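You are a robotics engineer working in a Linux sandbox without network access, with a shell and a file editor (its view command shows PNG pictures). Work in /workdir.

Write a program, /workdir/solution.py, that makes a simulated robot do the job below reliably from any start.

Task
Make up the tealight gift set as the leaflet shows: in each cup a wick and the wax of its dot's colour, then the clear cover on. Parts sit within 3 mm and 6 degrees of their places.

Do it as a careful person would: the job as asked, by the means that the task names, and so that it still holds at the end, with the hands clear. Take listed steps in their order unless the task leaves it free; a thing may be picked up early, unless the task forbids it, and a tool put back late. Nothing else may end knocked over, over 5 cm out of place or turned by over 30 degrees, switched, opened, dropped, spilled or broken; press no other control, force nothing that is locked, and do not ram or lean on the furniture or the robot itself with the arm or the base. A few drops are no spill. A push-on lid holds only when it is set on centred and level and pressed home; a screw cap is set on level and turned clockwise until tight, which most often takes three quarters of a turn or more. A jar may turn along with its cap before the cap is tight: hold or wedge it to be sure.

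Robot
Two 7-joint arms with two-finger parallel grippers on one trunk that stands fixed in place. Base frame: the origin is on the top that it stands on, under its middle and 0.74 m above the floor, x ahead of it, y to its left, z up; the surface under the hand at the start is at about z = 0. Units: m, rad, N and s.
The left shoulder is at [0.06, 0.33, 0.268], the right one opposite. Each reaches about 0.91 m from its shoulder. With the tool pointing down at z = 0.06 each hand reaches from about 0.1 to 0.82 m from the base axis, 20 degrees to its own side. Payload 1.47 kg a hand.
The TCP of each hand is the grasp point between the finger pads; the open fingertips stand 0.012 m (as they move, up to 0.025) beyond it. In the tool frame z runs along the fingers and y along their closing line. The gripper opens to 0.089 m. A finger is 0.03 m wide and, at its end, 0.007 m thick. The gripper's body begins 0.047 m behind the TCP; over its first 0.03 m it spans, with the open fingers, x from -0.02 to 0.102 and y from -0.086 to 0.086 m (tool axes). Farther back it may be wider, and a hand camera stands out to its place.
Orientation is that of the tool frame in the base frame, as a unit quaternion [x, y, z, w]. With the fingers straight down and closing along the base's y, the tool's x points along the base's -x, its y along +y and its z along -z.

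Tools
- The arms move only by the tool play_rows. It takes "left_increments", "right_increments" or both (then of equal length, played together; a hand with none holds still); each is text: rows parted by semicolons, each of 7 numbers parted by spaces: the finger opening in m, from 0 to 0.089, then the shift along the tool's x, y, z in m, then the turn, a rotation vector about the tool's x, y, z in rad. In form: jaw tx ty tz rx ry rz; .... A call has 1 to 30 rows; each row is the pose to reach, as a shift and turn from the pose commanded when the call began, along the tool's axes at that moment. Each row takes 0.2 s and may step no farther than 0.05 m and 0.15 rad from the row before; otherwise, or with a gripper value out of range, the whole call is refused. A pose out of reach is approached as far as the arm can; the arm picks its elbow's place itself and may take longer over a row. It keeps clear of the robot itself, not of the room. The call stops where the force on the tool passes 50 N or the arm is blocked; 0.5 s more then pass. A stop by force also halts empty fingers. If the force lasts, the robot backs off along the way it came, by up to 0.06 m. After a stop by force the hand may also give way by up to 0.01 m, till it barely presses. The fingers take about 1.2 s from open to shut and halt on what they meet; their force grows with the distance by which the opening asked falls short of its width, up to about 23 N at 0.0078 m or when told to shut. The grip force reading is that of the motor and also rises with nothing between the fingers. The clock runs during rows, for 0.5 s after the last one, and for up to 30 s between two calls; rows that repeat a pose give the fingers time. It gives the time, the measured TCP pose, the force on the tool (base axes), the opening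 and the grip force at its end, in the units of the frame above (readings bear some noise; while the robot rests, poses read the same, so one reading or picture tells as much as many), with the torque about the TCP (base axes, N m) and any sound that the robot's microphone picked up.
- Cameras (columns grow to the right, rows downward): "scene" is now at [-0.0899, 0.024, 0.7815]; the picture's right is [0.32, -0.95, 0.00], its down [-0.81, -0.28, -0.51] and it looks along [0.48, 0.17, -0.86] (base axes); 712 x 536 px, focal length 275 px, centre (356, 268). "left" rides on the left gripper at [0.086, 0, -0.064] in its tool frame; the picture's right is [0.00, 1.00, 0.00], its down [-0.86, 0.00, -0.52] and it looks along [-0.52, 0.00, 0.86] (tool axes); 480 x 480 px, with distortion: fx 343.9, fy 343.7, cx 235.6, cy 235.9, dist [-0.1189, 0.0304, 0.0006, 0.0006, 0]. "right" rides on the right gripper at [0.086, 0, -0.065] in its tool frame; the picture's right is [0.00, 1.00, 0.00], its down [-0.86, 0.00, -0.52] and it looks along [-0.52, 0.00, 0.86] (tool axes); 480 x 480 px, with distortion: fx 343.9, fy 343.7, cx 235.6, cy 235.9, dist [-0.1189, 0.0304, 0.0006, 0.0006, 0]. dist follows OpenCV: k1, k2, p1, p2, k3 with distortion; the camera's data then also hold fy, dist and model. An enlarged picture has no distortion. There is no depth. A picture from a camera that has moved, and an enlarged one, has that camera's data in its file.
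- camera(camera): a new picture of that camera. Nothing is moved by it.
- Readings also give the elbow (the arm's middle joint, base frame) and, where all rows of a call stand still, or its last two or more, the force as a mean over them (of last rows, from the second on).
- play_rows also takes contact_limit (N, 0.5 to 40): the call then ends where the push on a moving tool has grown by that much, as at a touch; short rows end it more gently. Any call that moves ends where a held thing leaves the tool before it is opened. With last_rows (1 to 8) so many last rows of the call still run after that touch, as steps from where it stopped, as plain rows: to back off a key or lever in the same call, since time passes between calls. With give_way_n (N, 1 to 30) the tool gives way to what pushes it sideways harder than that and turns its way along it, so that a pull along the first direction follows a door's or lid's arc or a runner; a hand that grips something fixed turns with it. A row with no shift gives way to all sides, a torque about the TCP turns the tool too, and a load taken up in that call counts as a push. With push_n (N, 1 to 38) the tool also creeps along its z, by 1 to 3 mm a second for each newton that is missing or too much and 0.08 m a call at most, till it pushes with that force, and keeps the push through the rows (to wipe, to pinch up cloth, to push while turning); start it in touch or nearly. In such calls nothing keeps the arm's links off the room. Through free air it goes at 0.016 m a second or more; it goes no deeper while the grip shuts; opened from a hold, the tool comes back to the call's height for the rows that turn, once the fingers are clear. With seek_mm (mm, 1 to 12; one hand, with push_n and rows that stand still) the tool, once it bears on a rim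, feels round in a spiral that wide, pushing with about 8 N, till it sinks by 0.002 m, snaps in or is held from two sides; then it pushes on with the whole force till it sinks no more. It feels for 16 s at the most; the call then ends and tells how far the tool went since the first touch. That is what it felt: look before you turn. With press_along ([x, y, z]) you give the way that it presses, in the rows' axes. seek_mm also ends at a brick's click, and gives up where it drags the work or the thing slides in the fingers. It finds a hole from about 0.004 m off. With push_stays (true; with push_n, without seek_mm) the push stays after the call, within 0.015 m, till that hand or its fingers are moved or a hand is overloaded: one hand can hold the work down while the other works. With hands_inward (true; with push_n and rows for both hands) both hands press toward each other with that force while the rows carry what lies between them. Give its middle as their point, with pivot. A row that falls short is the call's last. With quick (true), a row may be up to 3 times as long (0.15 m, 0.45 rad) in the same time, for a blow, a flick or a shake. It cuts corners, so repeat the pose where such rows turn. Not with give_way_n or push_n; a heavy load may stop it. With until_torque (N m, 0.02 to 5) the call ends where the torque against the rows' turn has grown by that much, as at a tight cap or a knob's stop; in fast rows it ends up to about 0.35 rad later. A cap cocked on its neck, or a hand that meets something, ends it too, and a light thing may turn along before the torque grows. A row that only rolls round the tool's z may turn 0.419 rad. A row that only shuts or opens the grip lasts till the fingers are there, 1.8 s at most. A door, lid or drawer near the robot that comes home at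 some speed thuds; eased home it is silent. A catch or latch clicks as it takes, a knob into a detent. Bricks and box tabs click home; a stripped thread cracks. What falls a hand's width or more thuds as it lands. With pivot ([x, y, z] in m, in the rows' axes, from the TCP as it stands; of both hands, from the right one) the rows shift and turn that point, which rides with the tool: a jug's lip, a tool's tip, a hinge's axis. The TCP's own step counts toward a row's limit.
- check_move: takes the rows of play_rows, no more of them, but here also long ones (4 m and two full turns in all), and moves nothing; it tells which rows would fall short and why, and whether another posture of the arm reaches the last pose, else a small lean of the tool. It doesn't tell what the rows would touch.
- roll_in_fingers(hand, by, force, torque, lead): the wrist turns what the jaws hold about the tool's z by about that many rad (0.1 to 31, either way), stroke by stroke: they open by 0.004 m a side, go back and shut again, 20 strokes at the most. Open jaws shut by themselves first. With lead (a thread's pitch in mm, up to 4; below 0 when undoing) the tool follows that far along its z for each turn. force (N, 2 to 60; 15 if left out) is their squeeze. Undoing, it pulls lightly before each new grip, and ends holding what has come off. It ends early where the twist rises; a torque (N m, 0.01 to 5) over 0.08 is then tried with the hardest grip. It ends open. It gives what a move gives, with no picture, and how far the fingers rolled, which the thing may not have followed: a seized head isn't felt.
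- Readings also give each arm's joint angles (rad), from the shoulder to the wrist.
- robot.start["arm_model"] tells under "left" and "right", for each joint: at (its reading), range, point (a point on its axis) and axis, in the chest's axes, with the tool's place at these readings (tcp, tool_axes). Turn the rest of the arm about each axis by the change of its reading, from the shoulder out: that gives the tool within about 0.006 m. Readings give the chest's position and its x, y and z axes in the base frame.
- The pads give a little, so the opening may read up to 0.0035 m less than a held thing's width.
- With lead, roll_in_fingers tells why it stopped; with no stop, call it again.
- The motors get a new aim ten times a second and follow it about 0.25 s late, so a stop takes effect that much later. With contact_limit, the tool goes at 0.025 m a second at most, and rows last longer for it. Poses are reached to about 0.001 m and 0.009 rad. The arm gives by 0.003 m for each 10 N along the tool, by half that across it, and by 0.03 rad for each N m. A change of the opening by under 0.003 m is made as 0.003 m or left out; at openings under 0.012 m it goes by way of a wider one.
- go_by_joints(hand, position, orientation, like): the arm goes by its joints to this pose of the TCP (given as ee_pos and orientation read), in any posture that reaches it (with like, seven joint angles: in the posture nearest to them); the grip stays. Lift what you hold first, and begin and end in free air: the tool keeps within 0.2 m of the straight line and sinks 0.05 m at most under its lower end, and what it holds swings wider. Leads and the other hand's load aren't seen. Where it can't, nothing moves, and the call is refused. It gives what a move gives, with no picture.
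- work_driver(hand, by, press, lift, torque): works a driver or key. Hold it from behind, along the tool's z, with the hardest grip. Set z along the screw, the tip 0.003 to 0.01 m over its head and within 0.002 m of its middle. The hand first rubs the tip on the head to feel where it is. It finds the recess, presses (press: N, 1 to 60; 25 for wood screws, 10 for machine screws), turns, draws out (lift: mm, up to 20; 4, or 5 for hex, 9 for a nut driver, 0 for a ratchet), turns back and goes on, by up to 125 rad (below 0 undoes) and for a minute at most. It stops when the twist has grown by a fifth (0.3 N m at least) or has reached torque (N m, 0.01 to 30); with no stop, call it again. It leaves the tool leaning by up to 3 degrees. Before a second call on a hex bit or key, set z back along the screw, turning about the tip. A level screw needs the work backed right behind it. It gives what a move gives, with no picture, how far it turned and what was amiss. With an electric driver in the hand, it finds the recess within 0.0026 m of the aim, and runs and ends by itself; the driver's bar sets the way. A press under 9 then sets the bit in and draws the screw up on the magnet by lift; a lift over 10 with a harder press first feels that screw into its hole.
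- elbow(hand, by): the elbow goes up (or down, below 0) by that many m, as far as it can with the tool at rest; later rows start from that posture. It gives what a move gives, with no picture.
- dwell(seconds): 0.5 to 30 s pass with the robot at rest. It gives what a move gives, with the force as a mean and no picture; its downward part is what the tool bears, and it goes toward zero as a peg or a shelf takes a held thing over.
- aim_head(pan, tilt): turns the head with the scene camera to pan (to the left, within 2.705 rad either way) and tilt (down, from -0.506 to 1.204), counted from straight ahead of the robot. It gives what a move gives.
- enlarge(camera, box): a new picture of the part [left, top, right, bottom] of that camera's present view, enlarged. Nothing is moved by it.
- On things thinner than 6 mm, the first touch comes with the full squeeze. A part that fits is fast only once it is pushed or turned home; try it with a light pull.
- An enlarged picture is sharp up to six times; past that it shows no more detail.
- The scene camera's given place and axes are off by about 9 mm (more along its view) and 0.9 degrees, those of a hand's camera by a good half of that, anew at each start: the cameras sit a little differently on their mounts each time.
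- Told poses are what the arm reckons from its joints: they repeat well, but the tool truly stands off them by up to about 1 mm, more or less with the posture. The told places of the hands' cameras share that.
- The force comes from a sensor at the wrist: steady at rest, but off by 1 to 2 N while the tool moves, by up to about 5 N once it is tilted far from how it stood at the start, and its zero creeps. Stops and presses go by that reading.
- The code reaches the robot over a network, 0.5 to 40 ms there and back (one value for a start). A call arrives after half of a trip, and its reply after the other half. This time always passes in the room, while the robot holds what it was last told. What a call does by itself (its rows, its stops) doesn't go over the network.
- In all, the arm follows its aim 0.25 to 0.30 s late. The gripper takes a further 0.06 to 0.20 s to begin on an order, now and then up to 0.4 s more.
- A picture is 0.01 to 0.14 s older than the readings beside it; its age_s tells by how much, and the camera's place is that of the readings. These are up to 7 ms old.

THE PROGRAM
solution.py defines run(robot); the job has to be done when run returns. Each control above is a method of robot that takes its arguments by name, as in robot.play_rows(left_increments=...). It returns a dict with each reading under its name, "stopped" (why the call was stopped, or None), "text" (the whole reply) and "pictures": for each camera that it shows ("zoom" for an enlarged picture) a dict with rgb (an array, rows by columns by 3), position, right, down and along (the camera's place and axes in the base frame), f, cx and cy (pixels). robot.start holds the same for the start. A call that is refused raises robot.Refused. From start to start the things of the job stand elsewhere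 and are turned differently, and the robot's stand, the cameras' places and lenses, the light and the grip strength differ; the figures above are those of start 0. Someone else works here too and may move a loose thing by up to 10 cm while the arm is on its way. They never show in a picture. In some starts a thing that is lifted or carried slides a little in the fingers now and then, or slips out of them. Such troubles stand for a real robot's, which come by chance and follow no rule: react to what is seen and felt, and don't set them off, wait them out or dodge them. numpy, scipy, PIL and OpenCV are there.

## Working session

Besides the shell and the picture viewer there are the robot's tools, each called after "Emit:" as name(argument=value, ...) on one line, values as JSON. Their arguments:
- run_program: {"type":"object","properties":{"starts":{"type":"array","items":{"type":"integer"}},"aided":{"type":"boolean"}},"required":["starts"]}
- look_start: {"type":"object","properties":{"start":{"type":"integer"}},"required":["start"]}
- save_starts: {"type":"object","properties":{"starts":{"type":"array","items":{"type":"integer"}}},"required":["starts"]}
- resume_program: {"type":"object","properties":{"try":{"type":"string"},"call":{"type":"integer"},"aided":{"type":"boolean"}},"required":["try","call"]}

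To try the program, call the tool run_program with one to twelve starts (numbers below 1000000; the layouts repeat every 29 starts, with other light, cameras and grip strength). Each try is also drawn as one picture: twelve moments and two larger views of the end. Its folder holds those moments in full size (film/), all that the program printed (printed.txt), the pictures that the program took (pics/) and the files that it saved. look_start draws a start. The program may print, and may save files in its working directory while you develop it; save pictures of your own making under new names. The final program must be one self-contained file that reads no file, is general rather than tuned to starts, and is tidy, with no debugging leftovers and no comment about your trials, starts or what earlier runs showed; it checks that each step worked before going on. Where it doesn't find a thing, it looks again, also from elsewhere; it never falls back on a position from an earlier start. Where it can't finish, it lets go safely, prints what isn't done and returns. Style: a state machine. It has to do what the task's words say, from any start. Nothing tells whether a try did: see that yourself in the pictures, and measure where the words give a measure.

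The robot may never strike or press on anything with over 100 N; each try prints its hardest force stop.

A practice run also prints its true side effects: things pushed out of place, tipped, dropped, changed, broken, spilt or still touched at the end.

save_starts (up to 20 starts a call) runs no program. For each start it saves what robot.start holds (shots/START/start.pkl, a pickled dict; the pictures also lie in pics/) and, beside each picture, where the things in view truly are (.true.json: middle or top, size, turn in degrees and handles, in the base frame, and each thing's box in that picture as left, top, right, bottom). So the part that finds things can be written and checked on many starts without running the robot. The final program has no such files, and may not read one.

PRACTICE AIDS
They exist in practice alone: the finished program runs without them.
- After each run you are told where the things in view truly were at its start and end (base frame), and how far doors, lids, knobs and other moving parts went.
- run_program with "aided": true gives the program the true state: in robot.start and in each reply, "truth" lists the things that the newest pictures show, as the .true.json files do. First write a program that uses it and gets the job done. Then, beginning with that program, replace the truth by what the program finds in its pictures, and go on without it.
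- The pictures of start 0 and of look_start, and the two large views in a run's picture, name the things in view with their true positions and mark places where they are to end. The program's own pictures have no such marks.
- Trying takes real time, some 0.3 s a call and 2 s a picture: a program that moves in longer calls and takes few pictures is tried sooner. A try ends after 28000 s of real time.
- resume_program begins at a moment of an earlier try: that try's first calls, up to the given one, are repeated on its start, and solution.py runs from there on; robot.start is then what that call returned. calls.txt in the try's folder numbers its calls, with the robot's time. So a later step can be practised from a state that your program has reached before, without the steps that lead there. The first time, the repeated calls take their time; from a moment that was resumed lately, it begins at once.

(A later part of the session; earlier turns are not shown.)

```bash
cd /workdir && cat src/l_plan.py
```

```text
# ---------------------------------------------------------------- the scene and its clearance

ROBOT_COLUMNS = ((0.06, 0.33, 0.07), (-0.02, 0.0, 0.08), (0.06, -0.33, 0.09))
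WALLS = (0.645, -0.5)


def hand_spheres(opening):
    """Rows (x, y, z, radius) of spheres that enclose the hand, in the tool frame."""
    half, tip = opening / 2, fingertip(opening)
    side = np.vstack([
        grid([-0.0142, 0.0142], [half + 0.001, half + 0.006], [tip - 0.001], [0.0005]),
        grid(np.linspace(-0.0115, 0.0115, 5), [half + 0.0035], tip - np.arange(0.0036, 0.02, 0.005), [0.0036]),
        grid([-0.009, 0, 0.009], [half + 0.0065], tip - np.array([0.0255, 0.033, 0.0405]), [0.0065]),
        np.linspace([0, half + 0.013, tip - 0.05, 0.014], [0, half + 0.031, -0.066, 0.017], 4),
        [[0, half / 2 + 0.04, -0.082, 0.02], [0, 0.02, -0.067, 0.023], [0.075, 0.015, -0.09, 0.032],
         [0, 0.025, -0.11, 0.044], [-0.06, 0.015, -0.13, 0.032]]])
    middle = np.vstack([grid(np.linspace(0.03, 0.085, 4), [0], [-0.066], [0.022]), grid([0], [0], [-0.16, -0.2, -0.24], [0.052])])
    return np.vstack([side, side * [1, -1, 1, 1], middle])


def part_spheres(part):
    """Spheres that enclose a part."""
    radius, height = SIZES[part.kind]
    along = np.linspace(-0.08, 0.08, 5) if part.kind == "cover" else np.zeros(1)
    return np.c_[part.middle + np.outer(along, part.axes[:, 0]), np.full(len(along), np.hypot(radius, height / 2))]


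def columns(points):
    return np.min([np.hypot(points[..., 0] - x, points[..., 1] - y) - radius for x, y, radius in ROBOT_COLUMNS], 0)


def walls(points):
    return np.minimum(WALLS[0] - points[..., 0], points[..., 1] - WALLS[1])


def unexplored(points):
    """What may stand on the table before it has been looked at."""
    return points[..., 2] - 0.17


@dataclass
class Scene:
    """What is known of the table. Seated parts are kept by their step, in the holder's frame."""
    holder: np.ndarray = None
    boards: list = field(default_factory=list)
    obstacles: list = field(default_factory=lambda: [unexplored])
    loose: list = field(default_factory=list)
    seated: dict = field(default_factory=dict)

    def parts(self):
        return self.loose + [part.out_of(*frame_of(self.holder)) for part in self.seated.values()]

    def empty_pockets(self):
        return [i for i in range(4) if ("cup", i) not in self.seated]

    def to_holder(self, points):
        u, v, z = np.moveaxis(local(self.holder, points), -1, 0)
        return np.min([outside(np.abs(u) - half, np.maximum(low - v, v - high), z - top)
                       for (half, low, high), top in ((BASE_OUTLINE, DOT_TOP), (PLATFORM_OUTLINE, PLATFORM_TOP))], 0)

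    def to_ground(self, points):
        return np.min([points[..., 2]] + [slab(*board, BOARD_TOP)(points) for board in self.boards], 0)

    def known(self, without=None):
        """Distance functions of the robot's stand, the holder and the parts."""
        parts = [partial(distance_to, part) for part in self.parts() if part is not without]
        return [columns] + parts + ([] if self.holder is None else [self.to_holder])

    def room(self, points, without=None):
        """Distance from all that stands on the table and the boards."""
        return np.min([solid(points) for solid in self.obstacles + self.known(without)], 0)

    def crowding(self, spheres, places, axes, scale, without=None):
        """For each pose of the tool, a cost that is 1 for each thing touched and soars beyond that."""
        centres = spheres[:, :3] @ axes.transpose(0, 2, 1) + places[:, None]
        middle = centres.mean(1)
        extent = np.linalg.norm(centres - middle[:, None], axis=2).max(initial=0) + spheres[:, 3].max() + 5 * scale
        cost = np.zeros(len(places))
        for solid in [self.to_ground, walls] + self.obstacles + self.known(without):
            near = solid(middle) < extent
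            if near.any():
                gap = (solid(centres[near]) - spheres[:, 3]).min(1)
                cost[near] += np.exp(-np.maximum(gap, 0) / scale) + 2000 * np.maximum(-gap, 0)
        return cost

    def free_spots(self):
        """A few roomy, level places within easy reach, as rows (x, y, z); those on a board come first."""
        cells = table_cells(np.array([[0.24, -0.12], [0.46, 0.62]]))
        low, high = (np.dstack([cells, np.full(cells.shape[:2], z)]) for z in (-1.0, 0.03))
        inside = np.max([np.full(cells.shape[:2], -1.0)] + [-slab(*board, BOARD_TOP)(low) for board in self.boards], 0)
        merit = np.minimum(self.room(high), 0.1) + 0.02 * (inside > 0) + 0.1 * np.minimum(np.abs(inside), 0.06)
        spots = np.reshape(peaks(merit * (np.abs(inside) > 0.025), cells, 0.05, 0.04, 6), (-1, 2))
        return np.c_[spots, BOARD_TOP * (self.to_ground(np.c_[spots, np.full(len(spots), 0.005)]) < 0)]


# ---------------------------------------------------------------- planning

PINCH_WIDTH = {"cup": 0.0403, "wick": 0.0023, "cover": 0.053, **dict.fromkeys(WAXES, 0.0357)}
# How far a part may drop onto its seat where the fingers can't follow it down.
DROP = {"cup": 0.002, "wick": 0.002, "cover": 0.002, **dict.fromkeys(WAXES, 0.005)}
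APPROACH, HOVER_LEVEL = 0.05, 0.08
MOST_LEAN, MOST_SEAT_LEAN, MOST_COST, MOST_SEAT_COST = 1.2, 0.65, 9.0, 5.5
RELAY_COST = 1.5
# The greatest tilt from which a part that is let go stands up, and a tilt from which it comes to lie on its side.
RESTING_TILTS = {"wick": (0.42, 1.73), "cover": (0.55, 1.99)}
# Axes, in the tool frame, of a wick that is held by its disc.
ACROSS = np.array([[0.0, 1, 0], [0, 0, 1], [1, 0, 0]])


def approach_opening(kind):
    return PINCH_WIDTH[kind] + 0.012


def release_opening(kind):
    return max(PINCH_WIDTH[kind] + 0.005, 0.012)


def endwise(grip):
    """Whether a part, given in the tool frame, lies with its own up along the fingers' closing line."""
    return abs(grip.up[1]) > 0.7


def pinch_width(grip):
    return SIZES["cover"][1] - 0.0005 if grip.kind == "cover" and endwise(grip) else PINCH_WIDTH[grip.kind]


def round_grips(kind):
    """Grips that pinch a round part's axis at some depth under its top, at some inset from the fingertips
    and some offset across the pads, with the part leant in the pads' plane; for a wick also those by its disc.
    """
    depths, insets, offsets, leans = [0.006, 0.003, 0.0095], [0.004], [0, -0.007, 0.007], np.arange(-11, 12) * 0.15
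    if kind == "wick":
        depths, insets, offsets = np.arange(0.008, 0.029, 0.004), [0.004, 0.0025], [0, -0.006, 0.006, -0.012, 0.012]
        leans = np.arange(-13, 14) * 0.15
    (radius, height), tip = SIZES[kind], fingertip(PINCH_WIDTH[kind])
    for lean, axes in zip(leans, pointing(0, leans).transpose(0, 2, 1)):
        for depth, inset, offset in product(depths, insets, offsets):
            foot = [offset, 0, tip - inset] - axes[:, 2] * (height - depth)
            disc = foot + axes[:, 2] * DISC_HEIGHT + np.outer([-radius, 0, radius], axes[:, 0])
            if kind != "wick" or outside(np.abs(disc[:, 0]) - 0.015, disc[:, 2] - tip).min() > 0.002:
                yield Part(kind, foot, axes, 0.6 * abs(lean) + 30 * abs(offset) + 25 * abs(depth - depths[0]) + 300 * (insets[0] - inset))
    for offset, side in product(offsets, (0, np.pi)) if kind == "wick" else ():
        yield Part(kind, np.array([offset, 0, tip + 0.0028]), rot("z", side) @ ACROSS, 1.5 + 30 * abs(offset))


def cover_grips():
    """Grips from above across the middle of the cover, whether it stands, lies on a side or lies on its label."""
    for quarter, lean, spin in product(range(4), np.arange(-1, 4) * 0.15, (0, np.pi)):
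        level, depth = pointing(0, lean).T, 0.006 if quarter == 2 else 0.016
        axes = level @ rot("x", quarter * np.pi / 2) @ rot("z", spin)
        middle = UP * (fingertip(PINCH_WIDTH["cover"]) - 0.004) - level[:, 2] * (COVER_HALVES[2 - quarter % 2] - depth)
        yield Part("cover", middle - axes[:, 2] * COVER_HALVES[2], axes, 0.6 * abs(lean))


def grips(kind):
    """Ways to hold a part, as its poses in the tool frame with their cost as score, cheapest first."""
    return sorted(cover_grips() if kind == "cover" else round_grips(kind), key=lambda grip: grip.score)


def spun(part):
    """Feet, axes and costs of the poses that will do for a part's; the cover's label should keep its direction."""
    if part.kind == "cover":
        axes, costs = part.axes @ rot("z", np.array([0, np.pi])), np.array([0, 2.0])
    else:
        spins, costs = np.linspace(0, 2 * np.pi, 24, endpoint=False), np.zeros(24)
        axes = rot("z", np.arctan2(part.up[1], part.up[0])) @ rot("y", part.tilt) @ rot("z", spins)
    return np.tile(part.foot, (len(axes), 1)), axes, costs


@dataclass
class Pose:
    """A pose of the tool, a posture that reaches it, and the cost of choosing it."""
    place: np.ndarray
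    axes: np.ndarray
    joints: np.ndarray = None
    cost: float = np.inf


class Planner:
    """Chooses grips, viewpoints and routes. Poses that led to a setback are shunned afterwards."""

    def __init__(self, arm, scene):
        self.arm, self.model, self.scene, self.shunned = arm, arm.model, scene, []

    def forearm_cost(self, joints):
        _, _, elbows, wrists = self.model.forward(joints)
        points = np.linspace(wrists, elbows, 6, axis=1)
        gaps = np.min([solid(points) for solid in self.scene.obstacles + [walls]], 0).min(1) - 0.06
        return np.exp(-np.maximum(gaps, 0) / 0.015) + 500 * np.maximum(-gaps, 0)

    def easiest(self, places, axes, costs, bound=MOST_COST):
        """The cheapest of some poses once the arm's strain is added; its cost is infinite if none will do."""
        best, dislike = Pose(None, None), np.zeros(len(costs))
        for pose in self.shunned:
            dislike += 1.5 * np.exp(-((places - pose.place) ** 2).sum(1) / 0.03 ** 2 - ((axes - pose.axes) ** 2).sum((1, 2)) / 0.3)
        for i in np.argsort(costs + dislike):
            limit = min(bound, best.cost - dislike[i])
            joints, strain = self.model.best(places[i], axes[i]) if costs[i] < limit else (None, np.inf)
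            cost = costs[i] + 0.1 * strain
            if cost < limit:
                cost += self.forearm_cost(joints)[0] + 0.06 * abs(joints[6] - self.arm.joints[6])
            if cost < limit:
                best = Pose(places[i], axes[i], joints, cost + dislike[i])
        return best

    def holding(self, poses, grip, opening, lift=0.0, without=None):
        """Places, axes and costs of the tool poses that hold a part, with this grip, at each of its poses.

        A part that is let go may drop by `lift`; for one that is taken, `without`, the way in has to be clear too.
        """
        (feet, axes, costs), spheres = poses, hand_spheres(opening)
        if without:
            spheres = np.vstack([spheres, spheres - [0, 0, APPROACH, 0]])
        tools = axes @ grip.axes.T
        places = feet - tools @ grip.foot
        lean = np.arccos(np.clip(-tools[:, 2, 2], -1, 1))
        costs = np.where(lean < MOST_LEAN, costs + 0.7 * lean ** 2, np.inf)
        usable = np.isfinite(costs)
        costs[usable] += self.scene.crowding(spheres, places[usable] + UP * lift, tools[usable], 0.004, without)
        return places, tools, costs

    def seating(self, seat, grip, bound=MOST_COST):
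        """The tool's pose that sets a held part on its seat, if it can be with the camera looking along the holder."""
        if seat.kind != grip.kind or np.arccos(np.clip(-grip.up[2], -1, 1)) > MOST_SEAT_LEAN:
            return Pose(None, None)
        places, tools, costs = self.holding(spun(seat), grip, release_opening(grip.kind), DROP[grip.kind])
        facing_off = tools[:, :, 0] @ (placed(self.scene.holder, np.zeros(3)) - seat.foot) * -3
        return self.easiest(places, tools, costs + np.maximum(facing_off, 0), min(bound, MOST_SEAT_COST))

    def hovering(self, pose, seat, grip, spheres):
        """A pose over a seating pose; beside it for the cover, where the camera sees most of the holder past it."""
        lift = UP * (HOVER_LEVEL - seat.foot[2])
        if seat.kind != "cover":
            return self.beside(pose, lift)
        shifts = lift + grid([-0.04, 0, 0.04], [-0.15, -0.12, 0.08, 0.11, 0.14], [0, 0.03]) @ seat.axes.T
        places, axes = pose.place + shifts, np.tile(pose.axes, (len(shifts), 1, 1))
        sights = (placed(self.scene.holder, holder_curves([])[0]) - places[:, None]) @ pose.axes - CAMERA_PLACE
        hidden = distance_to(grip, CAMERA_PLACE + np.multiply.outer(np.linspace(0.1, 0.8, 15), sights)).min(0) < 0.003
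        sights = sights @ CAMERA_AXES
        shown = ~hidden & (np.abs(sights[..., :2]).max(2) < 0.68 * sights[..., 2])
        costs = 4 * (1 - shown.mean(1)) + 3 * np.linalg.norm(shifts - lift, axis=1)
        return self.easiest(places, axes, costs + self.scene.crowding(spheres, places, axes, 0.008))

    def rests(self, part):
        """Feet, axes and costs of a part's poses on free spots: such that it stands up, or lying where it can be righted."""
        kind = part.kind
        spots, (safe, lying) = self.scene.free_spots(), RESTING_TILTS.get(kind, (0.7, np.pi / 2))
        tilts = np.r_[-lying, np.linspace(-safe, safe, 7), lying]
        spot, yaw, tilt = grid(range(len(spots)), np.linspace(0, 2 * np.pi, 12, endpoint=False), tilts).T
        spots, axes = spots[spot.astype(int)], rot("z", yaw) @ rot("x" if kind == "cover" else "y", tilt)
        feet = spots - axes[:, :, 2] * SIZES[kind][1] / 2
        feet[:, 2] = spots[:, 2] + foot_height(kind, axes)
        costs = 0.05 * spot + 2 * np.linalg.norm(spots - part.foot, axis=1) + np.where(np.abs(tilt) > safe, 3.0, 0.6 * (tilt / safe) ** 2)
        if kind == "cover":
            spine = spots + UP * 0.03 + np.multiply.outer(np.linspace(-0.09, 0.09, 7), axes[:, :, 0])
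            return feet, axes, costs + 200 * np.maximum(0.06 - self.scene.room(spine).min(0), 0)
        for i in np.flatnonzero(np.abs(tilt) > safe):
            tools = pointing(yaw[i] + np.pi * (tilt[i] < 0), 0.8)[None]
            places = spots[i] + UP * 0.015 - tools[:, :, 2] * 0.03
            costs[i] += self.easiest(places, tools, self.scene.crowding(hand_spheres(approach_opening(kind)), places, tools, 0.004)).cost
        return feet, axes, costs

    def setting_down(self, rests, grip, bound=MOST_COST):
        """The tool's pose that leaves a held part in one of its resting poses."""
        return self.easiest(*self.holding(rests, grip, release_opening(grip.kind), 0.001), bound)

    def picking(self, part, seat):
        """The tool's pose that takes a part such that it can go on to a seat, if need be by way of a free spot."""
        poses, rests = spun(part), self.rests(part)
        best, bound, direct = Pose(None, None), 2 * MOST_COST, part.tilt < 0.1 and part.kind == seat.kind
        for grip in grips(part.kind):
            left = bound - grip.score
            pose = self.easiest(*self.holding(poses, grip, approach_opening(part.kind), without=part), min(left, MOST_COST))
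            if pose.cost < left:
                left = min(left - pose.cost, MOST_COST)
                onward = self.seating(seat, grip, left).cost
                if not np.isfinite(onward) and left > RELAY_COST and not (direct and np.isfinite(best.cost)):
                    onward = RELAY_COST + self.setting_down(rests, grip, left - RELAY_COST).cost + MOST_COST / 2 * direct
                if grip.score + pose.cost + onward < bound:
                    best, bound = pose, grip.score + pose.cost + onward
        return best

    def dragging(self, cover, dip):
        """The tool's pose with the shut fingertips on the cover's top, or `dip` under it, and the shift that gives it most room."""
        ways = circle(0, 0.06, 16)[0]
        room = self.scene.room(part_spheres(cover)[:, None, :3] + ways, cover)
        blocked = self.scene.to_ground(hull_points(cover)[:, None] + ways + UP * 0.004).min(0) < 0
        way = ways[(room.min(0) + 0.2 * room.mean(0) - 0.015 * blocked).argmax()]
        yaw, lean, along = grid(np.linspace(0, 2 * np.pi, 24, endpoint=False), np.arange(-2, 5) * 0.15, [0, -0.04, 0.04]).T
        axes, spheres = pointing(yaw, lean), hand_spheres(0)
        tips = cover.middle + np.outer(along, cover.axes[:, 0]) + UP * (np.abs(cover.axes[2, 1:]) @ COVER_HALVES[1:] - dip)
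        places = tips - axes[:, :, 2] * fingertip(0) + UP * 0.015 * np.abs(axes[:, 2:, 0])
        costs = sum(self.scene.crowding(spheres, places + shift, axes, 0.004, cover) for shift in (0, way)) / 2
        return self.easiest(places, axes, costs + 2 * lean ** 2 + 20 * np.abs(along)), way

    def viewpoint(self, point, spheres, earlier=(), distance=0.2, yaws=None, leans=(0.0, 0.3, -0.25)):
        """A pose from which the camera sees a point, and from another side than the earlier views did."""
        yaws = np.linspace(0, 2 * np.pi, 12, endpoint=False) if yaws is None else yaws
        yaw, lean, back, aside, ahead = grid(yaws, leans, [0, 0.04, 0.09], [0, -0.05, 0.05], [0, 0.04]).T
        axes = pointing(yaw, lean)
        sights = np.einsum("nij,nj->ni", axes, np.outer(distance + back, CAMERA_AXES[:, 2]) + np.c_[ahead, aside, 0 * back])
        places = point - sights - axes @ CAMERA_PLACE
        costs = 6 * back + 4 * np.abs(aside) + 4 * ahead + 0.6 * np.abs(lean - leans[0]) + 0.02 * ((axes - self.arm.axes) ** 2).sum((1, 2))
        costs += 2 * self.scene.crowding(spheres, places, axes, 0.015)
        line = point - unit(sights)[:, None] * np.linspace(0.04, 0.16, 9)[:, None]
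        costs += 3 * (np.min([solid(line) for solid in self.scene.obstacles + [columns]], 0).min(1) < 0.008)
        for view in earlier:
            costs += 3 * np.maximum(1 - np.arccos(np.clip(unit(sights) @ unit(point - view.place), -1, 1)) / 0.8, 0) ** 2
        return self.easiest(places, axes, costs)

    def beside(self, pose, shift):
        """A pose shifted, in the posture nearest to its own; the pose itself if that is out of reach."""
        options = self.model.postures(pose.place + shift, pose.axes)
        if not len(options):
            return pose
        return replace(pose, place=pose.place + shift, joints=options[((options - pose.joints) ** 2).sum(1).argmin()])

    def route(self, goal, spheres):
        """The postures to pass through to a pose: straight, or higher up, or over the middle of the table; None if none is clear."""
        def rating(route):
            steps, lengths = [], []
            for a, b in zip(route, route[1:]):
                length = np.abs(postures_between(a, b, [1]) - a).max()
                shares = np.linspace(0, 1, int(length / 0.05) + 3)
                steps.extend(postures_between(a, b, shares))
                lengths.extend(np.diff(shares, prepend=0) * length)
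            places, axes = self.model.forward(steps)[:2]
            crowding = self.scene.crowding(spheres, places, axes, 0.012) + self.forearm_cost(steps)
            if crowding.max() > max(crowding[0], crowding[-1]) + MOST_COST:
                return np.inf
            return 10 * crowding @ lengths + crowding.max() + 0.3 * len(route) + 3 * places[:, 2].max()

        start = Pose(self.arm.place, self.arm.axes, self.arm.easy_joints())
        routes = []
        for height in (0, 0.14, 0.19, 0.25, 0.32):
            ends = [self.beside(pose, UP * (height - pose.place[2])).joints if height > pose.place[2] + 0.01 else None
                    for pose in (start, goal)]
            middle = np.array([0.32, np.clip((start.place[1] + goal.place[1]) / 2, -0.1, 0.6), max(height, 0.25)])
            home = np.r_[self.model.best(middle, pointing(np.pi))[0][:6], (start.joints[6] + goal.joints[6]) / 2]
            for way in ([ends[0], ends[1]], [ends[0], home, ends[1]]):
                routes.append([start.joints, *(q for q in way if q is not None), goal.joints])
        ratings = [rating(route) for route in routes]
        return routes[np.argmin(ratings)] if np.isfinite(min(ratings)) else None

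    def path(self, route):
        """The tool's places and axes along a route, a row's step apart, with a pause at each corner."""
        rows = []
        for a, b in zip(route, route[1:]):
            share = np.linspace(0, 1, 60)
            places, axes = self.model.forward(postures_between(a, b, share))[:2]
            turns = Rotation.from_matrix(axes[1:] @ axes[:-1].transpose(0, 2, 1)).magnitude()
            progress = np.r_[0, np.cumsum(np.maximum(np.linalg.norm(np.diff(places, axis=0), axis=1) / 0.035, turns / 0.105) + 1e-6)]
            marks = np.interp(np.linspace(0, progress[-1], int(progress[-1]) + 2)[1:], progress, share)
            rows.append(postures_between(a, b, np.r_[marks, 1]))
        return self.model.forward(np.vstack(rows))[:2]
```

Emit:
run_program(starts=[285,286,287,288,289,290,291,292,293,294,295,296], aided=true)

```text
start 285: the program ran to its end; ended at 1604 s after 962 calls; force stops 0; side effects: none; picture: runs/026_start285/film.png
truly, at the start (base frame, m): tealight holder middle [0.323, 0.298, 0.012], turned -177.0 degrees; deep metal cup middle [0.318, 0.507, 0.019], turned 156.0 degrees; pressed wax blank middle [0.215, 0.115, 0.012], turned 28.0 degrees; deep metal cup middle [0.219, 0.498, 0.019], turned 98.0 degrees; pressed wax blank middle [0.257, -0.087, 0.021], turned -136.0 degrees; deep metal cup middle [0.289, 0.411, 0.019], turned 140.0 degrees; pressed wax blank middle [0.261, 0.007, 0.021], turned 180.0 degrees; deep metal cup middle [0.391, 0.493, 0.019], turned -36.0 degrees; waxed wick middle [0.405, 0.56, 0.028], turned 53.0 degrees; pressed wax blank middle [0.317, 0.072, 0.021], turned 21.0 degrees; clear cover middle [0.401, -0.035, 0.032], turned -90.0 degrees; gift set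 leaflet middle [0.58, 0.254, 0.133], turned -93.0 degrees; wax board middle [0.325, -0.035, 0.005], turned -90.0 degrees; cup board middle [0.307, 0.486, 0.005], turned -95.0 degrees; folded teal t-shirt middle [0.379, -0.329, 0.029], turned -89.0 degrees; folded teal t-shirt middle [0.396, -0.324, 0.009], turned -91.0 degrees
truly, at the end (base frame, m): tealight holder middle [0.323, 0.298, 0.012], turned -177.0 degrees; deep metal cup middle [0.298, 0.292, 0.026], turned 36.0 degrees; waxed wick middle [0.4, 0.298, 0.038], turned 41.0 degrees; pressed wax blank middle [0.4, 0.298, 0.031], turned 88.0 degrees; deep metal cup middle [0.4, 0.298, 0.026], turned -112.0 degrees; pressed wax blank middle [0.349, 0.294, 0.031], turned -91.0 degrees; deep metal cup middle [0.248, 0.289, 0.026], turned 64.0 degrees; pressed wax blank middle [0.298, 0.292, 0.031], turned -44.0 degrees; deep metal cup middle [0.349, 0.294, 0.026], turned -62.0 degrees; waxed wick middle [0.248, 0.289, 0.038], turned 8.0 degrees; pressed wax blank middle [0.248, 0.29, 0.031], turned 22.0 degrees; clear cover middle [0.324, 0.294, 0.039], turned -177.0 degrees; gift set leaflet middle [0.58, 0.254, 0.133], turned -93.0 degrees; cup board middle [0.307, 0.486, 0.005], turned -95.0 degrees
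the wick at the cream dot: the fingers met something
the wick at the cream dot: the fingers missed the part
the wax at the purple dot: the part has been moved
The gift set is made up.
calls 962 real 2665

start 286: the program ran to its end; ended at 919 s after 600 calls; force stops 0; side effects: none; picture: runs/026_start286/film.png
truly, at the start (base frame, m): tealight holder middle [0.233, 0.089, 0.012], turned -99.0 degrees; deep metal cup middle [0.375, 0.212, 0.01], turned -13.0 degrees; pressed wax blank middle [0.25, -0.084, 0.021], turned 170.0 degrees; deep metal cup middle [0.227, 0.273, 0.019], turned 171.0 degrees; pressed wax blank middle [0.269, -0.139, 0.021], turned 9.0 degrees; deep metal cup middle [0.22, 0.339, 0.019], turned 145.0 degrees; pressed wax blank middle [0.16, -0.072, 0.019], turned 93.0 degrees; deep metal cup middle [0.346, 0.293, 0.019], turned 47.0 degrees; pressed wax blank middle [0.27, -0.225, 0.021], turned -125.0 degrees; clear cover middle [0.351, -0.185, 0.032], turned -90.0 degrees; gift set leaflet middle [0.556, 0.106, 0.133], turned -86.0 degrees; wax board middle [0.275, -0.185, 0.005], turned -90.0 degrees; folded teal t-shirt middle [0.329, -0.479, 0.029], turned -89.0 degrees; folded teal t-shirt middle [0.346, -0.474, 0.009], turned -91.0 degrees
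truly, at the end (base frame, m): tealight holder middle [0.233, 0.089, 0.012], turned -99.0 degrees; deep metal cup middle [0.242, 0.113, 0.026], turned -27.0 degrees; waxed wick middle [0.25, 0.164, 0.038], turned -8.0 degrees; pressed wax blank middle [0.25, 0.163, 0.031], turned -175.0 degrees; deep metal cup middle [0.25, 0.164, 0.026], turned 156.0 degrees; waxed wick middle [0.233, 0.063, 0.038], turned -145.0 degrees; pressed wax blank middle [0.242, 0.113, 0.031], turned 24.0 degrees; deep metal cup middle [0.226, 0.013, 0.026], turned 129.0 degrees; waxed wick middle [0.226, 0.013, 0.038], turned 175.0 degrees; pressed wax blank middle [0.233, 0.064, 0.031], turned -176.0 degrees; deep metal cup middle [0.233, 0.063, 0.026], turned 62.0 degrees; pressed wax blank middle [0.227, 0.013, 0.031], turned -65.0 degrees; clear cover middle [0.238, 0.088, 0.039], turned -99.0 degrees; cup board middle [0.275, 0.345, 0.005], turned -90.0 degrees; gift set leaflet middle [0.556, 0.106, 0.133], turned -86.0 degrees; teal t-shirt middle [0.273, 0.634, 0.05], its own corners (two of the hem, then the upper outer ends) [[0.372, 0.591, 0.006], [0.34, 0.61, 0.005], [0.37, 0.674, 0.035], [0.37, 0.659, 0.008]], the middle of its top edge [0.214, 0.656, 0.082], 12% lying open
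The gift set is made up.
calls 600 real 1673

start 287: the program ran to its end; ended at 873 s after 568 calls; force stops 0; side effects: none; picture: runs/026_start287/film.png
truly, at the start (base frame, m): tealight holder middle [0.278, 0.145, 0.012], turned -165.0 degrees; deep metal cup middle [0.255, 0.282, 0.019], turned -41.0 degrees; pressed wax blank middle [0.384, -0.211, 0.021], turned 80.0 degrees; deep metal cup middle [0.288, 0.361, 0.019], turned 87.0 degrees; pressed wax blank middle [0.261, -0.137, 0.021], turned 70.0 degrees; deep metal cup middle [0.326, 0.285, 0.019], turned -24.0 degrees; pressed wax blank middle [0.328, -0.218, 0.021], turned 87.0 degrees; deep metal cup middle [0.406, 0.401, 0.019], turned 173.0 degrees; pressed wax blank middle [0.24, -0.075, 0.021], turned -36.0 degrees; clear cover middle [0.407, -0.062, 0.032], turned -91.0 degrees; gift set leaflet middle [0.582, 0.016, 0.133], turned -87.0 degrees; wax board middle [0.335, -0.178, 0.005], turned -93.0 degrees; folded teal t-shirt middle [0.379, -0.479, 0.029], turned -89.0 degrees; folded teal t-shirt middle [0.396, -0.474, 0.009], turned -91.0 degrees; cup board middle [0.338, 0.356, 0.005], turned -93.0 degrees
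truly, at the end (base frame, m): tealight holder middle [0.278, 0.145, 0.012], turned -165.0 degrees; deep metal cup middle [0.353, 0.159, 0.026], turned 154.0 degrees; pressed wax blank middle [0.353, 0.159, 0.031], turned 50.0 degrees; deep metal cup middle [0.303, 0.146, 0.026], turned 73.0 degrees; waxed wick middle [0.352, 0.159, 0.038], turned 27.0 degrees; pressed wax blank middle [0.304, 0.147, 0.031], turned 69.0 degrees; deep metal cup middle [0.205, 0.12, 0.026], turned -69.0 degrees; waxed wick middle [0.205, 0.121, 0.038], turned 130.0 degrees; pressed wax blank middle [0.255, 0.134, 0.031], turned 102.0 degrees; deep metal cup middle [0.254, 0.133, 0.026], turned -142.0 degrees; pressed wax blank middle [0.206, 0.12, 0.031], turned -51.0 degrees; clear cover middle [0.279, 0.14, 0.039], turned -165.0 degrees; cup board middle [0.338, 0.356, 0.005], turned -93.0 degrees; teal t-shirt middle [0.323, 0.634, 0.05], its own corners (two of the hem, then the upper outer ends) [[0.422, 0.591, 0.006], [0.39, 0.61, 0.005], [0.42, 0.674, 0.035], [0.42, 0.659, 0.008]], the middle of its top edge [0.264, 0.656, 0.082], 12% lying open
The gift set is made up.
calls 568 real 1625

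start 288: the program ran to its end; ended at 982 s after 630 calls; force stops 0; side effects: none; picture: runs/026_start288/film.png
truly, at the start (base frame, m): tealight holder middle [0.276, 0.268, 0.012], turned -17.0 degrees; deep metal cup middle [0.268, 0.509, 0.019], turned -125.0 degrees; pressed wax blank middle [0.318, 0.072, 0.021], turned 42.0 degrees; deep metal cup middle [0.419, 0.542, 0.019], turned -174.0 degrees; waxed wick middle [0.438, 0.452, 0.019], turned 165.0 degrees; pressed wax blank middle [0.301, -0.003, 0.021], turned 91.0 degrees; deep metal cup middle [0.337, 0.414, 0.019], turned -126.0 degrees; pressed wax blank middle [0.32, -0.075, 0.021], turned 90.0 degrees; deep metal cup middle [0.223, 0.425, 0.019], turned -63.0 degrees; pressed wax blank middle [0.25, 0.005, 0.021], turned 90.0 degrees; clear cover middle [0.401, -0.035, 0.032], turned -90.0 degrees; wax board middle [0.325, -0.035, 0.005], turned -90.0 degrees; gift set leaflet middle [0.583, 0.194, 0.133], turned -93.0 degrees; folded teal t-shirt middle [0.379, -0.329, 0.029], turned -89.0 degrees; folded teal t-shirt middle [0.396, -0.324, 0.009], turned -91.0 degrees; cup board middle [0.318, 0.509, 0.005], turned -89.0 degrees
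truly, at the end (base frame, m): tealight holder middle [0.266, 0.265, 0.012], turned -16.0 degrees; deep metal cup middle [0.195, 0.291, 0.026], turned -110.0 degrees; waxed wick middle [0.292, 0.263, 0.038], turned 163.0 degrees; pressed wax blank middle [0.195, 0.291, 0.031], turned 134.0 degrees; deep metal cup middle [0.292, 0.262, 0.026], turned 142.0 degrees; waxed wick middle [0.341, 0.249, 0.038], turned 136.0 degrees; pressed wax blank middle [0.244, 0.276, 0.031], turned 107.0 degrees; deep metal cup middle [0.244, 0.277, 0.026], turned 146.0 degrees; pressed wax blank middle [0.293, 0.263, 0.031], turned -99.0 degrees; deep metal cup middle [0.341, 0.249, 0.026], turned -121.0 degrees; waxed wick middle [0.195, 0.291, 0.038], turned 177.0 degrees; pressed wax blank middle [0.34, 0.249, 0.031], turned 136.0 degrees; clear cover middle [0.267, 0.27, 0.039], turned -16.0 degrees; cup board middle [0.318, 0.509, 0.005], turned -89.0 degrees; gift set leaflet middle [0.583, 0.194, 0.133], turned -93.0 degrees
the cover: the part doesn't sit right
The gift set is made up.
calls 630 real 1878

start 289: the program ran to its end; ended at 962 s after 613 calls; force stops 0; side effects: none; picture: runs/026_start289/film.png
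truly, at the start (base frame, m): tealight holder middle [0.247, 0.05, 0.012], turned 175.0 degrees; deep metal cup middle [0.254, 0.23, 0.017], turned -82.0 degrees; pressed wax blank middle [0.31, -0.056, 0.021], turned 62.0 degrees; deep metal cup middle [0.223, 0.333, 0.019], turned -4.0 degrees; pressed wax blank middle [0.236, -0.172, 0.021], turned 173.0 degrees; deep metal cup middle [0.376, 0.407, 0.019], turned -83.0 degrees; pressed wax blank middle [0.307, -0.174, 0.021], turned -168.0 degrees; deep metal cup middle [0.431, 0.236, 0.019], turned 74.0 degrees; pressed wax blank middle [0.224, -0.078, 0.021], turned 113.0 degrees; clear cover middle [0.397, -0.175, 0.032], turned -93.0 degrees; gift set leaflet middle [0.594, 0.058, 0.133], turned -89.0 degrees; folded teal t-shirt middle [0.379, -0.479, 0.029], turned -89.0 degrees; folded teal t-shirt middle [0.396, -0.474, 0.009], turned -91.0 degrees; wax board middle [0.321, -0.172, 0.005], turned -93.0 degrees; cup board middle [0.325, 0.345, 0.005], turned -90.0 degrees
truly, at the end (base frame, m): tealight holder middle [0.247, 0.05, 0.012], turned 175.0 degrees; deep metal cup middle [0.323, 0.038, 0.026], turned -157.0 degrees; waxed wick middle [0.171, 0.051, 0.038], turned 1.0 degrees; pressed wax blank middle [0.323, 0.039, 0.031], turned -103.0 degrees; waxed wick middle [0.324, 0.038, 0.038], turned -23.0 degrees; pressed wax blank middle [0.272, 0.042, 0.031], turned 173.0 degrees; deep metal cup middle [0.171, 0.05, 0.026], turned -98.0 degrees; waxed wick middle [0.272, 0.042, 0.038], turned -7.0 degrees; pressed wax blank middle [0.222, 0.047, 0.031], turned -138.0 degrees; deep metal cup middle [0.272, 0.042, 0.026], turned 14.0 degrees; pressed wax blank middle [0.171, 0.051, 0.031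], turned -113.0 degrees; clear cover middle [0.247, 0.044, 0.039], turned 175.0 degrees; cup board middle [0.325, 0.345, 0.005], turned -90.0 degrees; teal t-shirt middle [0.323, 0.634, 0.05], its own corners (two of the hem, then the upper outer ends) [[0.423, 0.591, 0.006], [0.39, 0.609, 0.005], [0.42, 0.674, 0.035], [0.42, 0.659, 0.008]], the middle of its top edge [0.265, 0.656, 0.082], 12% lying open; gift set leaflet middle [0.594, 0.058, 0.133], turned -89.0 degrees
The gift set is made up.
calls 613 real 1789

start 290: the program ran to its end; ended at 1257 s after 790 calls; force stops 0; side effects: none; picture: runs/026_start290/film.png
truly, at the start (base frame, m): tealight holder middle [0.266, 0.274, 0.012], turned -171.0 degrees; deep metal cup middle [0.266, 0.42, 0.019], turned -14.0 degrees; pressed wax blank middle [0.384, -0.086, 0.021], turned -100.0 degrees; deep metal cup middle [0.284, 0.508, 0.019], turned 86.0 degrees; pressed wax blank middle [0.238, -0.067, 0.021], turned 110.0 degrees; deep metal cup middle [0.398, 0.39, 0.019], turned -88.0 degrees; waxed wick middle [0.444, 0.575, 0.028], turned -38.0 degrees; pressed wax blank middle [0.32, -0.075, 0.021], turned 90.0 degrees; deep metal cup middle [0.377, 0.465, 0.019], turned -48.0 degrees; pressed wax blank middle [0.279, 0.083, 0.021], turned -61.0 degrees; clear cover middle [0.407, 0.074, 0.032], turned 96.0 degrees; gift set leaflet middle [0.59, 0.192, 0.133], turned -87.0 degrees; cup board middle [0.334, 0.502, 0.005], turned -94.0 degrees; wax board middle [0.325, -0.035, 0.005], turned -90.0 degrees; folded teal t-shirt middle [0.379, -0.329, 0.029], turned -89.0 degrees; folded teal t-shirt middle [0.396, -0.324, 0.009], turned -91.0 degrees
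truly, at the end (base frame, m): tealight holder middle [0.266, 0.273, 0.012], turned -171.0 degrees; deep metal cup middle [0.292, 0.272, 0.026], turned -44.0 degrees; waxed wick middle [0.242, 0.264, 0.038], turned 96.0 degrees; pressed wax blank middle [0.343, 0.28, 0.031], turned -70.0 degrees; deep metal cup middle [0.242, 0.264, 0.026], turned 134.0 degrees; waxed wick middle [0.192, 0.256, 0.038], turned -79.0 degrees; pressed wax blank middle [0.293, 0.272, 0.031], turned 110.0 degrees; deep metal cup middle [0.342, 0.28, 0.026], turned -133.0 degrees; waxed wick middle [0.342, 0.28, 0.038], turned -159.0 degrees; pressed wax blank middle [0.241, 0.264, 0.031], turned 90.0 degrees; deep metal cup middle [0.192, 0.256, 0.026], turned -109.0 degrees; waxed wick middle [0.292, 0.271, 0.038], turned -72.0 degrees; pressed wax blank middle [0.192, 0.256, 0.031], turned 44.0 degrees; clear cover middle [0.267, 0.268, 0.039], turned -171.0 degrees; cup board middle [0.334, 0.502, 0.005], turned -94.0 degrees; gift set leaflet middle [0.59, 0.192, 0.133], turned -87.0 degrees
the cup at the purple dot: the part has been moved
the wick at the pink dot: the move was cut short
the cover: the part doesn't go in
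The gift set is made up.
calls 790 real 2302

start 291: the program ran to its end; ended at 1391 s after 850 calls; force stops 0; side effects: none; picture: runs/026_start291/film.png
truly, at the start (base frame, m): tealight holder middle [0.248, 0.122, 0.012], turned -6.0 degrees; deep metal cup middle [0.252, 0.238, 0.019], turned 148.0 degrees; pressed wax blank middle [0.261, -0.175, 0.021], turned 175.0 degrees; deep metal cup middle [0.244, 0.363, 0.019], turned 167.0 degrees; pressed wax blank middle [0.316, -0.208, 0.021], turned 95.0 degrees; deep metal cup middle [0.344, 0.371, 0.019], turned 139.0 degrees; waxed wick middle [0.467, 0.295, 0.004], turned -65.0 degrees; pressed wax blank middle [0.299, -0.057, 0.019], turned -130.0 degrees; deep metal cup middle [0.416, 0.342, 0.019], turned 99.0 degrees; pressed wax blank middle [0.387, -0.03, 0.012], turned -37.0 degrees; clear cover middle [0.401, -0.185, 0.032], turned -90.0 degrees; gift set leaflet middle [0.606, 0.092, 0.133], turned -89.0 degrees; wax board middle [0.325, -0.185, 0.005], turned -90.0 degrees; folded teal t-shirt middle [0.379, -0.479, 0.029], turned -89.0 degrees; folded teal t-shirt middle [0.396, -0.474, 0.009], turned -91.0 degrees; cup board middle [0.325, 0.345, 0.005], turned -90.0 degrees
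truly, at the end (base frame, m): tealight holder middle [0.248, 0.122, 0.012], turned -6.0 degrees; deep metal cup middle [0.325, 0.12, 0.026], turned -2.0 degrees; pressed wax blank middle [0.173, 0.134, 0.031], turned 100.0 degrees; deep metal cup middle [0.223, 0.129, 0.026], turned 153.0 degrees; pressed wax blank middle [0.224, 0.129, 0.031], turned 125.0 degrees; deep metal cup middle [0.173, 0.134, 0.026], turned 50.0 degrees; waxed wick middle [0.324, 0.119, 0.038], turned 156.0 degrees; pressed wax blank middle [0.275, 0.123, 0.031], turned 129.0 degrees; deep metal cup middle [0.274, 0.124, 0.026], turned 39.0 degrees; waxed wick middle [0.173, 0.134, 0.038], turned 162.0 degrees; pressed wax blank middle [0.325, 0.119, 0.031], turned -97.0 degrees; clear cover middle [0.249, 0.126, 0.039], turned -5.0 degrees; cup board middle [0.325, 0.345, 0.005], turned -90.0 degrees; teal t-shirt middle [0.323, 0.634, 0.05], its own corners (two of the hem, then the upper outer ends) [[0.422, 0.591, 0.006], [0.39, 0.61, 0.005], [0.42, 0.674, 0.035], [0.42, 0.66, 0.008]], the middle of its top edge [0.264, 0.656, 0.082], 12% lying open; gift set leaflet middle [0.606, 0.092, 0.133], turned -89.0 degrees
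the wick at the teal dot: no such part is in sight
The gift set is made up.
calls 850 real 2353

start 292: the program ran to its end; ended at 999 s after 636 calls; force stops 0; side effects: none; picture: runs/026_start292/film.png
truly, at the start (base frame, m): tealight holder middle [0.25, 0.185, 0.012], turned 105.0 degrees; deep metal cup middle [0.232, 0.367, 0.019], turned -57.0 degrees; pressed wax blank middle [0.268, -0.055, 0.021], turned 104.0 degrees; deep metal cup middle [0.353, 0.307, 0.01], turned -177.0 degrees; pressed wax blank middle [0.266, 0.012, 0.021], turned 139.0 degrees; deep metal cup middle [0.313, 0.378, 0.019], turned 63.0 degrees; pressed wax blank middle [0.32, -0.125, 0.021], turned 90.0 degrees; deep metal cup middle [0.365, 0.448, 0.019], turned 90.0 degrees; waxed wick middle [0.319, 0.517, 0.028], turned -142.0 degrees; pressed wax blank middle [0.434, 0.054, 0.016], turned 94.0 degrees; clear cover middle [0.401, -0.085, 0.032], turned -90.0 degrees; gift set leaflet middle [0.589, 0.257, 0.133], turned -88.0 degrees; wax board middle [0.325, -0.085, 0.005], turned -90.0 degrees; cup board middle [0.325, 0.445, 0.005], turned -90.0 degrees; folded teal t-shirt middle [0.379, -0.379, 0.029], turned -89.0 degrees; folded teal t-shirt middle [0.396, -0.374, 0.009], turned -91.0 degrees
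truly, at the end (base frame, m): tealight holder middle [0.25, 0.185, 0.012], turned 105.0 degrees; deep metal cup middle [0.253, 0.159, 0.026], turned -147.0 degrees; pressed wax blank middle [0.265, 0.11, 0.031], turned 149.0 degrees; deep metal cup middle [0.266, 0.11, 0.026], turned -161.0 degrees; waxed wick middle [0.253, 0.159, 0.038], turned -113.0 degrees; pressed wax blank middle [0.252, 0.159, 0.031], turned 154.0 degrees; deep metal cup middle [0.225, 0.257, 0.026], turned -41.0 degrees; waxed wick middle [0.265, 0.109, 0.038], turned -51.0 degrees; pressed wax blank middle [0.239, 0.207, 0.031], turned 156.0 degrees; deep metal cup middle [0.239, 0.208, 0.026], turned 60.0 degrees; waxed wick middle [0.225, 0.257, 0.038], turned -174.0 degrees; pressed wax blank middle [0.226, 0.257, 0.031], turned 164.0 degrees; clear cover middle [0.246, 0.183, 0.039], turned 105.0 degrees; cup board middle [0.325, 0.445, 0.005], turned -90.0 degrees; gift set leaflet middle [0.589, 0.257, 0.133], turned -88.0 degrees
The gift set is made up.
calls 636 real 1926

start 293: the program ran to its end; ended at 1449 s after 896 calls; force stops 0; side effects: none; picture: runs/026_start293/film.png
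truly, at the start (base frame, m): tealight holder middle [0.29, 0.075, 0.012], turned -159.0 degrees; deep metal cup middle [0.397, 0.35, 0.019], turned 147.0 degrees; waxed wick middle [0.283, 0.431, 0.028], turned -25.0 degrees; pressed wax blank middle [0.328, -0.13, 0.021], turned 81.0 degrees; deep metal cup middle [0.235, 0.247, 0.019], turned -148.0 degrees; pressed wax blank middle [0.241, -0.202, 0.021], turned 55.0 degrees; deep metal cup middle [0.221, 0.376, 0.019], turned 56.0 degrees; pressed wax blank middle [0.318, -0.221, 0.021], turned 90.0 degrees; deep metal cup middle [0.428, 0.23, 0.017], turned 161.0 degrees; pressed wax blank middle [0.226, -0.08, 0.021], turned 119.0 degrees; clear cover middle [0.399, -0.18, 0.032], turned -90.0 degrees; gift set leaflet middle [0.592, 0.108, 0.133], turned -97.0 degrees; wax board middle [0.323, -0.181, 0.005], turned -90.0 degrees; folded teal t-shirt middle [0.379, -0.479, 0.029], turned -89.0 degrees; folded teal t-shirt middle [0.396, -0.474, 0.009], turned -91.0 degrees; cup board middle [0.325, 0.345, 0.005], turned -90.0 degrees
truly, at the end (base frame, m): tealight holder middle [0.29, 0.075, 0.012], turned -159.0 degrees; deep metal cup middle [0.221, 0.043, 0.026], turned 147.0 degrees; waxed wick middle [0.221, 0.043, 0.038], turned -81.0 degrees; pressed wax blank middle [0.364, 0.097, 0.031], turned 96.0 degrees; deep metal cup middle [0.316, 0.079, 0.026], turned 108.0 degrees; waxed wick middle [0.364, 0.096, 0.038], turned 104.0 degrees; pressed wax blank middle [0.316, 0.078, 0.031], turned 39.0 degrees; deep metal cup middle [0.269, 0.061, 0.026], turned 57.0 degrees; pressed wax blank middle [0.269, 0.06, 0.031], turned 104.0 degrees; deep metal cup middle [0.364, 0.097, 0.026], turned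 97.0 degrees; pressed wax blank middle [0.221, 0.043, 0.031], turned 151.0 degrees; clear cover middle [0.293, 0.07, 0.039], turned -159.0 degrees; cup board middle [0.325, 0.345, 0.005], turned -90.0 degrees; gift set leaflet middle [0.592, 0.108, 0.133], turned -97.0 degrees; teal t-shirt middle [0.323, 0.634, 0.05], its own corners (two of the hem, then the upper outer ends) [[0.422, 0.591, 0.006], [0.39, 0.61, 0.005], [0.42, 0.674, 0.035], [0.42, 0.659, 0.008]], the middle of its top edge [0.264, 0.656, 0.082], 12% lying open
the wick at the purple dot: the part doesn't sit right
the wick at the purple dot: the move was cut short
the wax at the teal dot: the fingers missed the part
The gift set is made up.
calls 896 real 2521

start 294: the program ran to its end; ended at 942 s after 613 calls; force stops 0; side effects: none; picture: runs/026_start294/film.png
truly, at the start (base frame, m): tealight holder middle [0.278, 0.197, 0.012], turned -90.0 degrees; deep metal cup middle [0.287, 0.348, 0.019], turned -102.0 degrees; waxed wick middle [0.25, 0.52, 0.028], turned 90.0 degrees; pressed wax blank middle [0.242, -0.031, 0.021], turned -90.0 degrees; deep metal cup middle [0.333, 0.461, 0.019], turned -22.0 degrees; waxed wick middle [0.443, 0.557, 0.019], turned 106.0 degrees; pressed wax blank middle [0.257, -0.103, 0.021], turned -154.0 degrees; deep metal cup middle [0.413, 0.303, 0.01], turned -146.0 degrees; waxed wick middle [0.428, 0.521, 0.028], turned -3.0 degrees; pressed wax blank middle [0.32, -0.125, 0.021], turned 90.0 degrees; deep metal cup middle [0.403, 0.435, 0.019], turned 92.0 degrees; pressed wax blank middle [0.326, 0.046, 0.017], turned 170.0 degrees; clear cover middle [0.401, -0.085, 0.032], turned -90.0 degrees; gift set leaflet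 middle [0.596, 0.112, 0.133], turned -89.0 degrees; cup board middle [0.325, 0.445, 0.005], turned -90.0 degrees; wax board middle [0.325, -0.085, 0.005], turned -90.0 degrees
truly, at the end (base frame, m): tealight holder middle [0.279, 0.197, 0.012], turned -90.0 degrees; deep metal cup middle [0.284, 0.171, 0.026], turned 153.0 degrees; waxed wick middle [0.282, 0.273, 0.038], turned 42.0 degrees; pressed wax blank middle [0.283, 0.273, 0.031], turned -165.0 degrees; deep metal cup middle [0.283, 0.273, 0.026], turned -68.0 degrees; pressed wax blank middle [0.284, 0.222, 0.031], turned 176.0 degrees; deep metal cup middle [0.284, 0.12, 0.026], turned 19.0 degrees; pressed wax blank middle [0.284, 0.171, 0.031], turned 135.0 degrees; deep metal cup middle [0.283, 0.222, 0.026], turned 2.0 degrees; waxed wick middle [0.284, 0.12, 0.038], turned 155.0 degrees; pressed wax blank middle [0.284, 0.121, 0.031], turned -56.0 degrees; clear cover middle [0.284, 0.196, 0.039], turned -90.0 degrees; cup board middle [0.325, 0.445, 0.005], turned -90.0 degrees; gift set leaflet middle [0.596, 0.112, 0.133], turned -89.0 degrees
The gift set is made up.
calls 613 real 1835

start 295: the program ran to its end; ended at 1143 s after 728 calls; force stops 0; side effects: none; picture: runs/026_start295/film.png
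truly, at the start (base frame, m): tealight holder middle [0.323, 0.173, 0.012], turned 159.0 degrees; deep metal cup middle [0.272, 0.308, 0.01], turned -138.0 degrees; pressed wax blank middle [0.322, -0.066, 0.021], turned 90.0 degrees; deep metal cup middle [0.421, 0.302, 0.01], turned -53.0 degrees; pressed wax blank middle [0.288, 0.043, 0.018], turned -69.0 degrees; deep metal cup middle [0.244, 0.393, 0.019], turned 56.0 degrees; waxed wick middle [0.466, 0.396, 0.004], turned -63.0 degrees; pressed wax blank middle [0.259, -0.119, 0.021], turned -154.0 degrees; deep metal cup middle [0.355, 0.458, 0.019], turned -35.0 degrees; pressed wax blank middle [0.26, -0.054, 0.021], turned -115.0 degrees; clear cover middle [0.401, -0.085, 0.032], turned -90.0 degrees; gift set leaflet middle [0.59, 0.233, 0.133], turned -97.0 degrees; wax board middle [0.325, -0.085, 0.005], turned -90.0 degrees; folded teal t-shirt middle [0.379, -0.379, 0.029], turned -89.0 degrees; cup board middle [0.325, 0.445, 0.005], turned -90.0 degrees; folded teal t-shirt middle [0.396, -0.374, 0.009], turned -91.0 degrees
truly, at the end (base frame, m): tealight holder middle [0.323, 0.173, 0.012], turned 159.0 degrees; deep metal cup middle [0.392, 0.14, 0.026], turned 87.0 degrees; waxed wick middle [0.299, 0.176, 0.038], turned -141.0 degrees; pressed wax blank middle [0.392, 0.141, 0.031], turned 120.0 degrees; deep metal cup middle [0.345, 0.159, 0.026], turned -172.0 degrees; waxed wick middle [0.251, 0.195, 0.038], turned 23.0 degrees; pressed wax blank middle [0.345, 0.159, 0.031], turned -27.0 degrees; deep metal cup middle [0.298, 0.177, 0.026], turned 26.0 degrees; waxed wick middle [0.392, 0.14, 0.038], turned 9.0 degrees; pressed wax blank middle [0.299, 0.177, 0.031], turned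 -124.0 degrees; deep metal cup middle [0.25, 0.196, 0.026], turned -95.0 degrees; pressed wax blank middle [0.251, 0.195, 0.031], turned -86.0 degrees; clear cover middle [0.322, 0.167, 0.039], turned 159.0 degrees; cup board middle [0.325, 0.445, 0.005], turned -90.0 degrees; gift set leaflet middle [0.59, 0.233, 0.133], turned -97.0 degrees
the wax at the teal dot: the fingers met something
The gift set is made up.
calls 728 real 2169

start 296: the program ran to its end; ended at 997 s after 645 calls; force stops 0; side effects: none; picture: runs/026_start296/film.png
truly, at the start (base frame, m): tealight holder middle [0.31, 0.193, 0.012], turned -161.0 degrees; deep metal cup middle [0.217, 0.348, 0.019], turned 141.0 degrees; waxed wick middle [0.466, 0.54, 0.004], turned -92.0 degrees; pressed wax blank middle [0.238, -0.054, 0.021], turned 100.0 degrees; deep metal cup middle [0.434, 0.438, 0.019], turned -106.0 degrees; pressed wax blank middle [0.25, -0.125, 0.021], turned 90.0 degrees; deep metal cup middle [0.395, 0.347, 0.019], turned -94.0 degrees; pressed wax blank middle [0.323, 0.045, 0.018], turned -7.0 degrees; deep metal cup middle [0.333, 0.444, 0.019], turned -130.0 degrees; waxed wick middle [0.368, 0.51, 0.028], turned -73.0 degrees; pressed wax blank middle [0.223, 0.017, 0.021], turned -132.0 degrees; clear cover middle [0.401, -0.085, 0.032], turned -90.0 degrees; wax board middle [0.325, -0.085, 0.005], turned -90.0 degrees; gift set leaflet middle [0.579, 0.136, 0.133], turned -93.0 degrees; folded teal t-shirt middle [0.379, -0.379, 0.029], turned -89.0 degrees; folded teal t-shirt middle [0.396, -0.374, 0.009], turned -91.0 degrees
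truly, at the end (base frame, m): tealight holder middle [0.31, 0.193, 0.012], turned -161.0 degrees; deep metal cup middle [0.384, 0.213, 0.026], turned -23.0 degrees; waxed wick middle [0.384, 0.213, 0.038], turned 125.0 degrees; pressed wax blank middle [0.384, 0.213, 0.031], turned 130.0 degrees; deep metal cup middle [0.336, 0.196, 0.026], turned -120.0 degrees; waxed wick middle [0.241, 0.163, 0.038], turned -81.0 degrees; pressed wax blank middle [0.336, 0.196, 0.031], turned 120.0 degrees; deep metal cup middle [0.288, 0.18, 0.026], turned -169.0 degrees; pressed wax blank middle [0.288, 0.18, 0.031], turned -52.0 degrees; deep metal cup middle [0.24, 0.163, 0.026], turned -159.0 degrees; pressed wax blank middle [0.241, 0.163, 0.031], turned 0.0 degrees; clear cover middle [0.312, 0.188, 0.039], turned -161.0 degrees; cup board middle [0.325, 0.445, 0.005], turned -90.0 degrees; gift set leaflet middle [0.579, 0.136, 0.133], turned -93.0 degrees
The gift set is made up.
calls 645 real 1896
```

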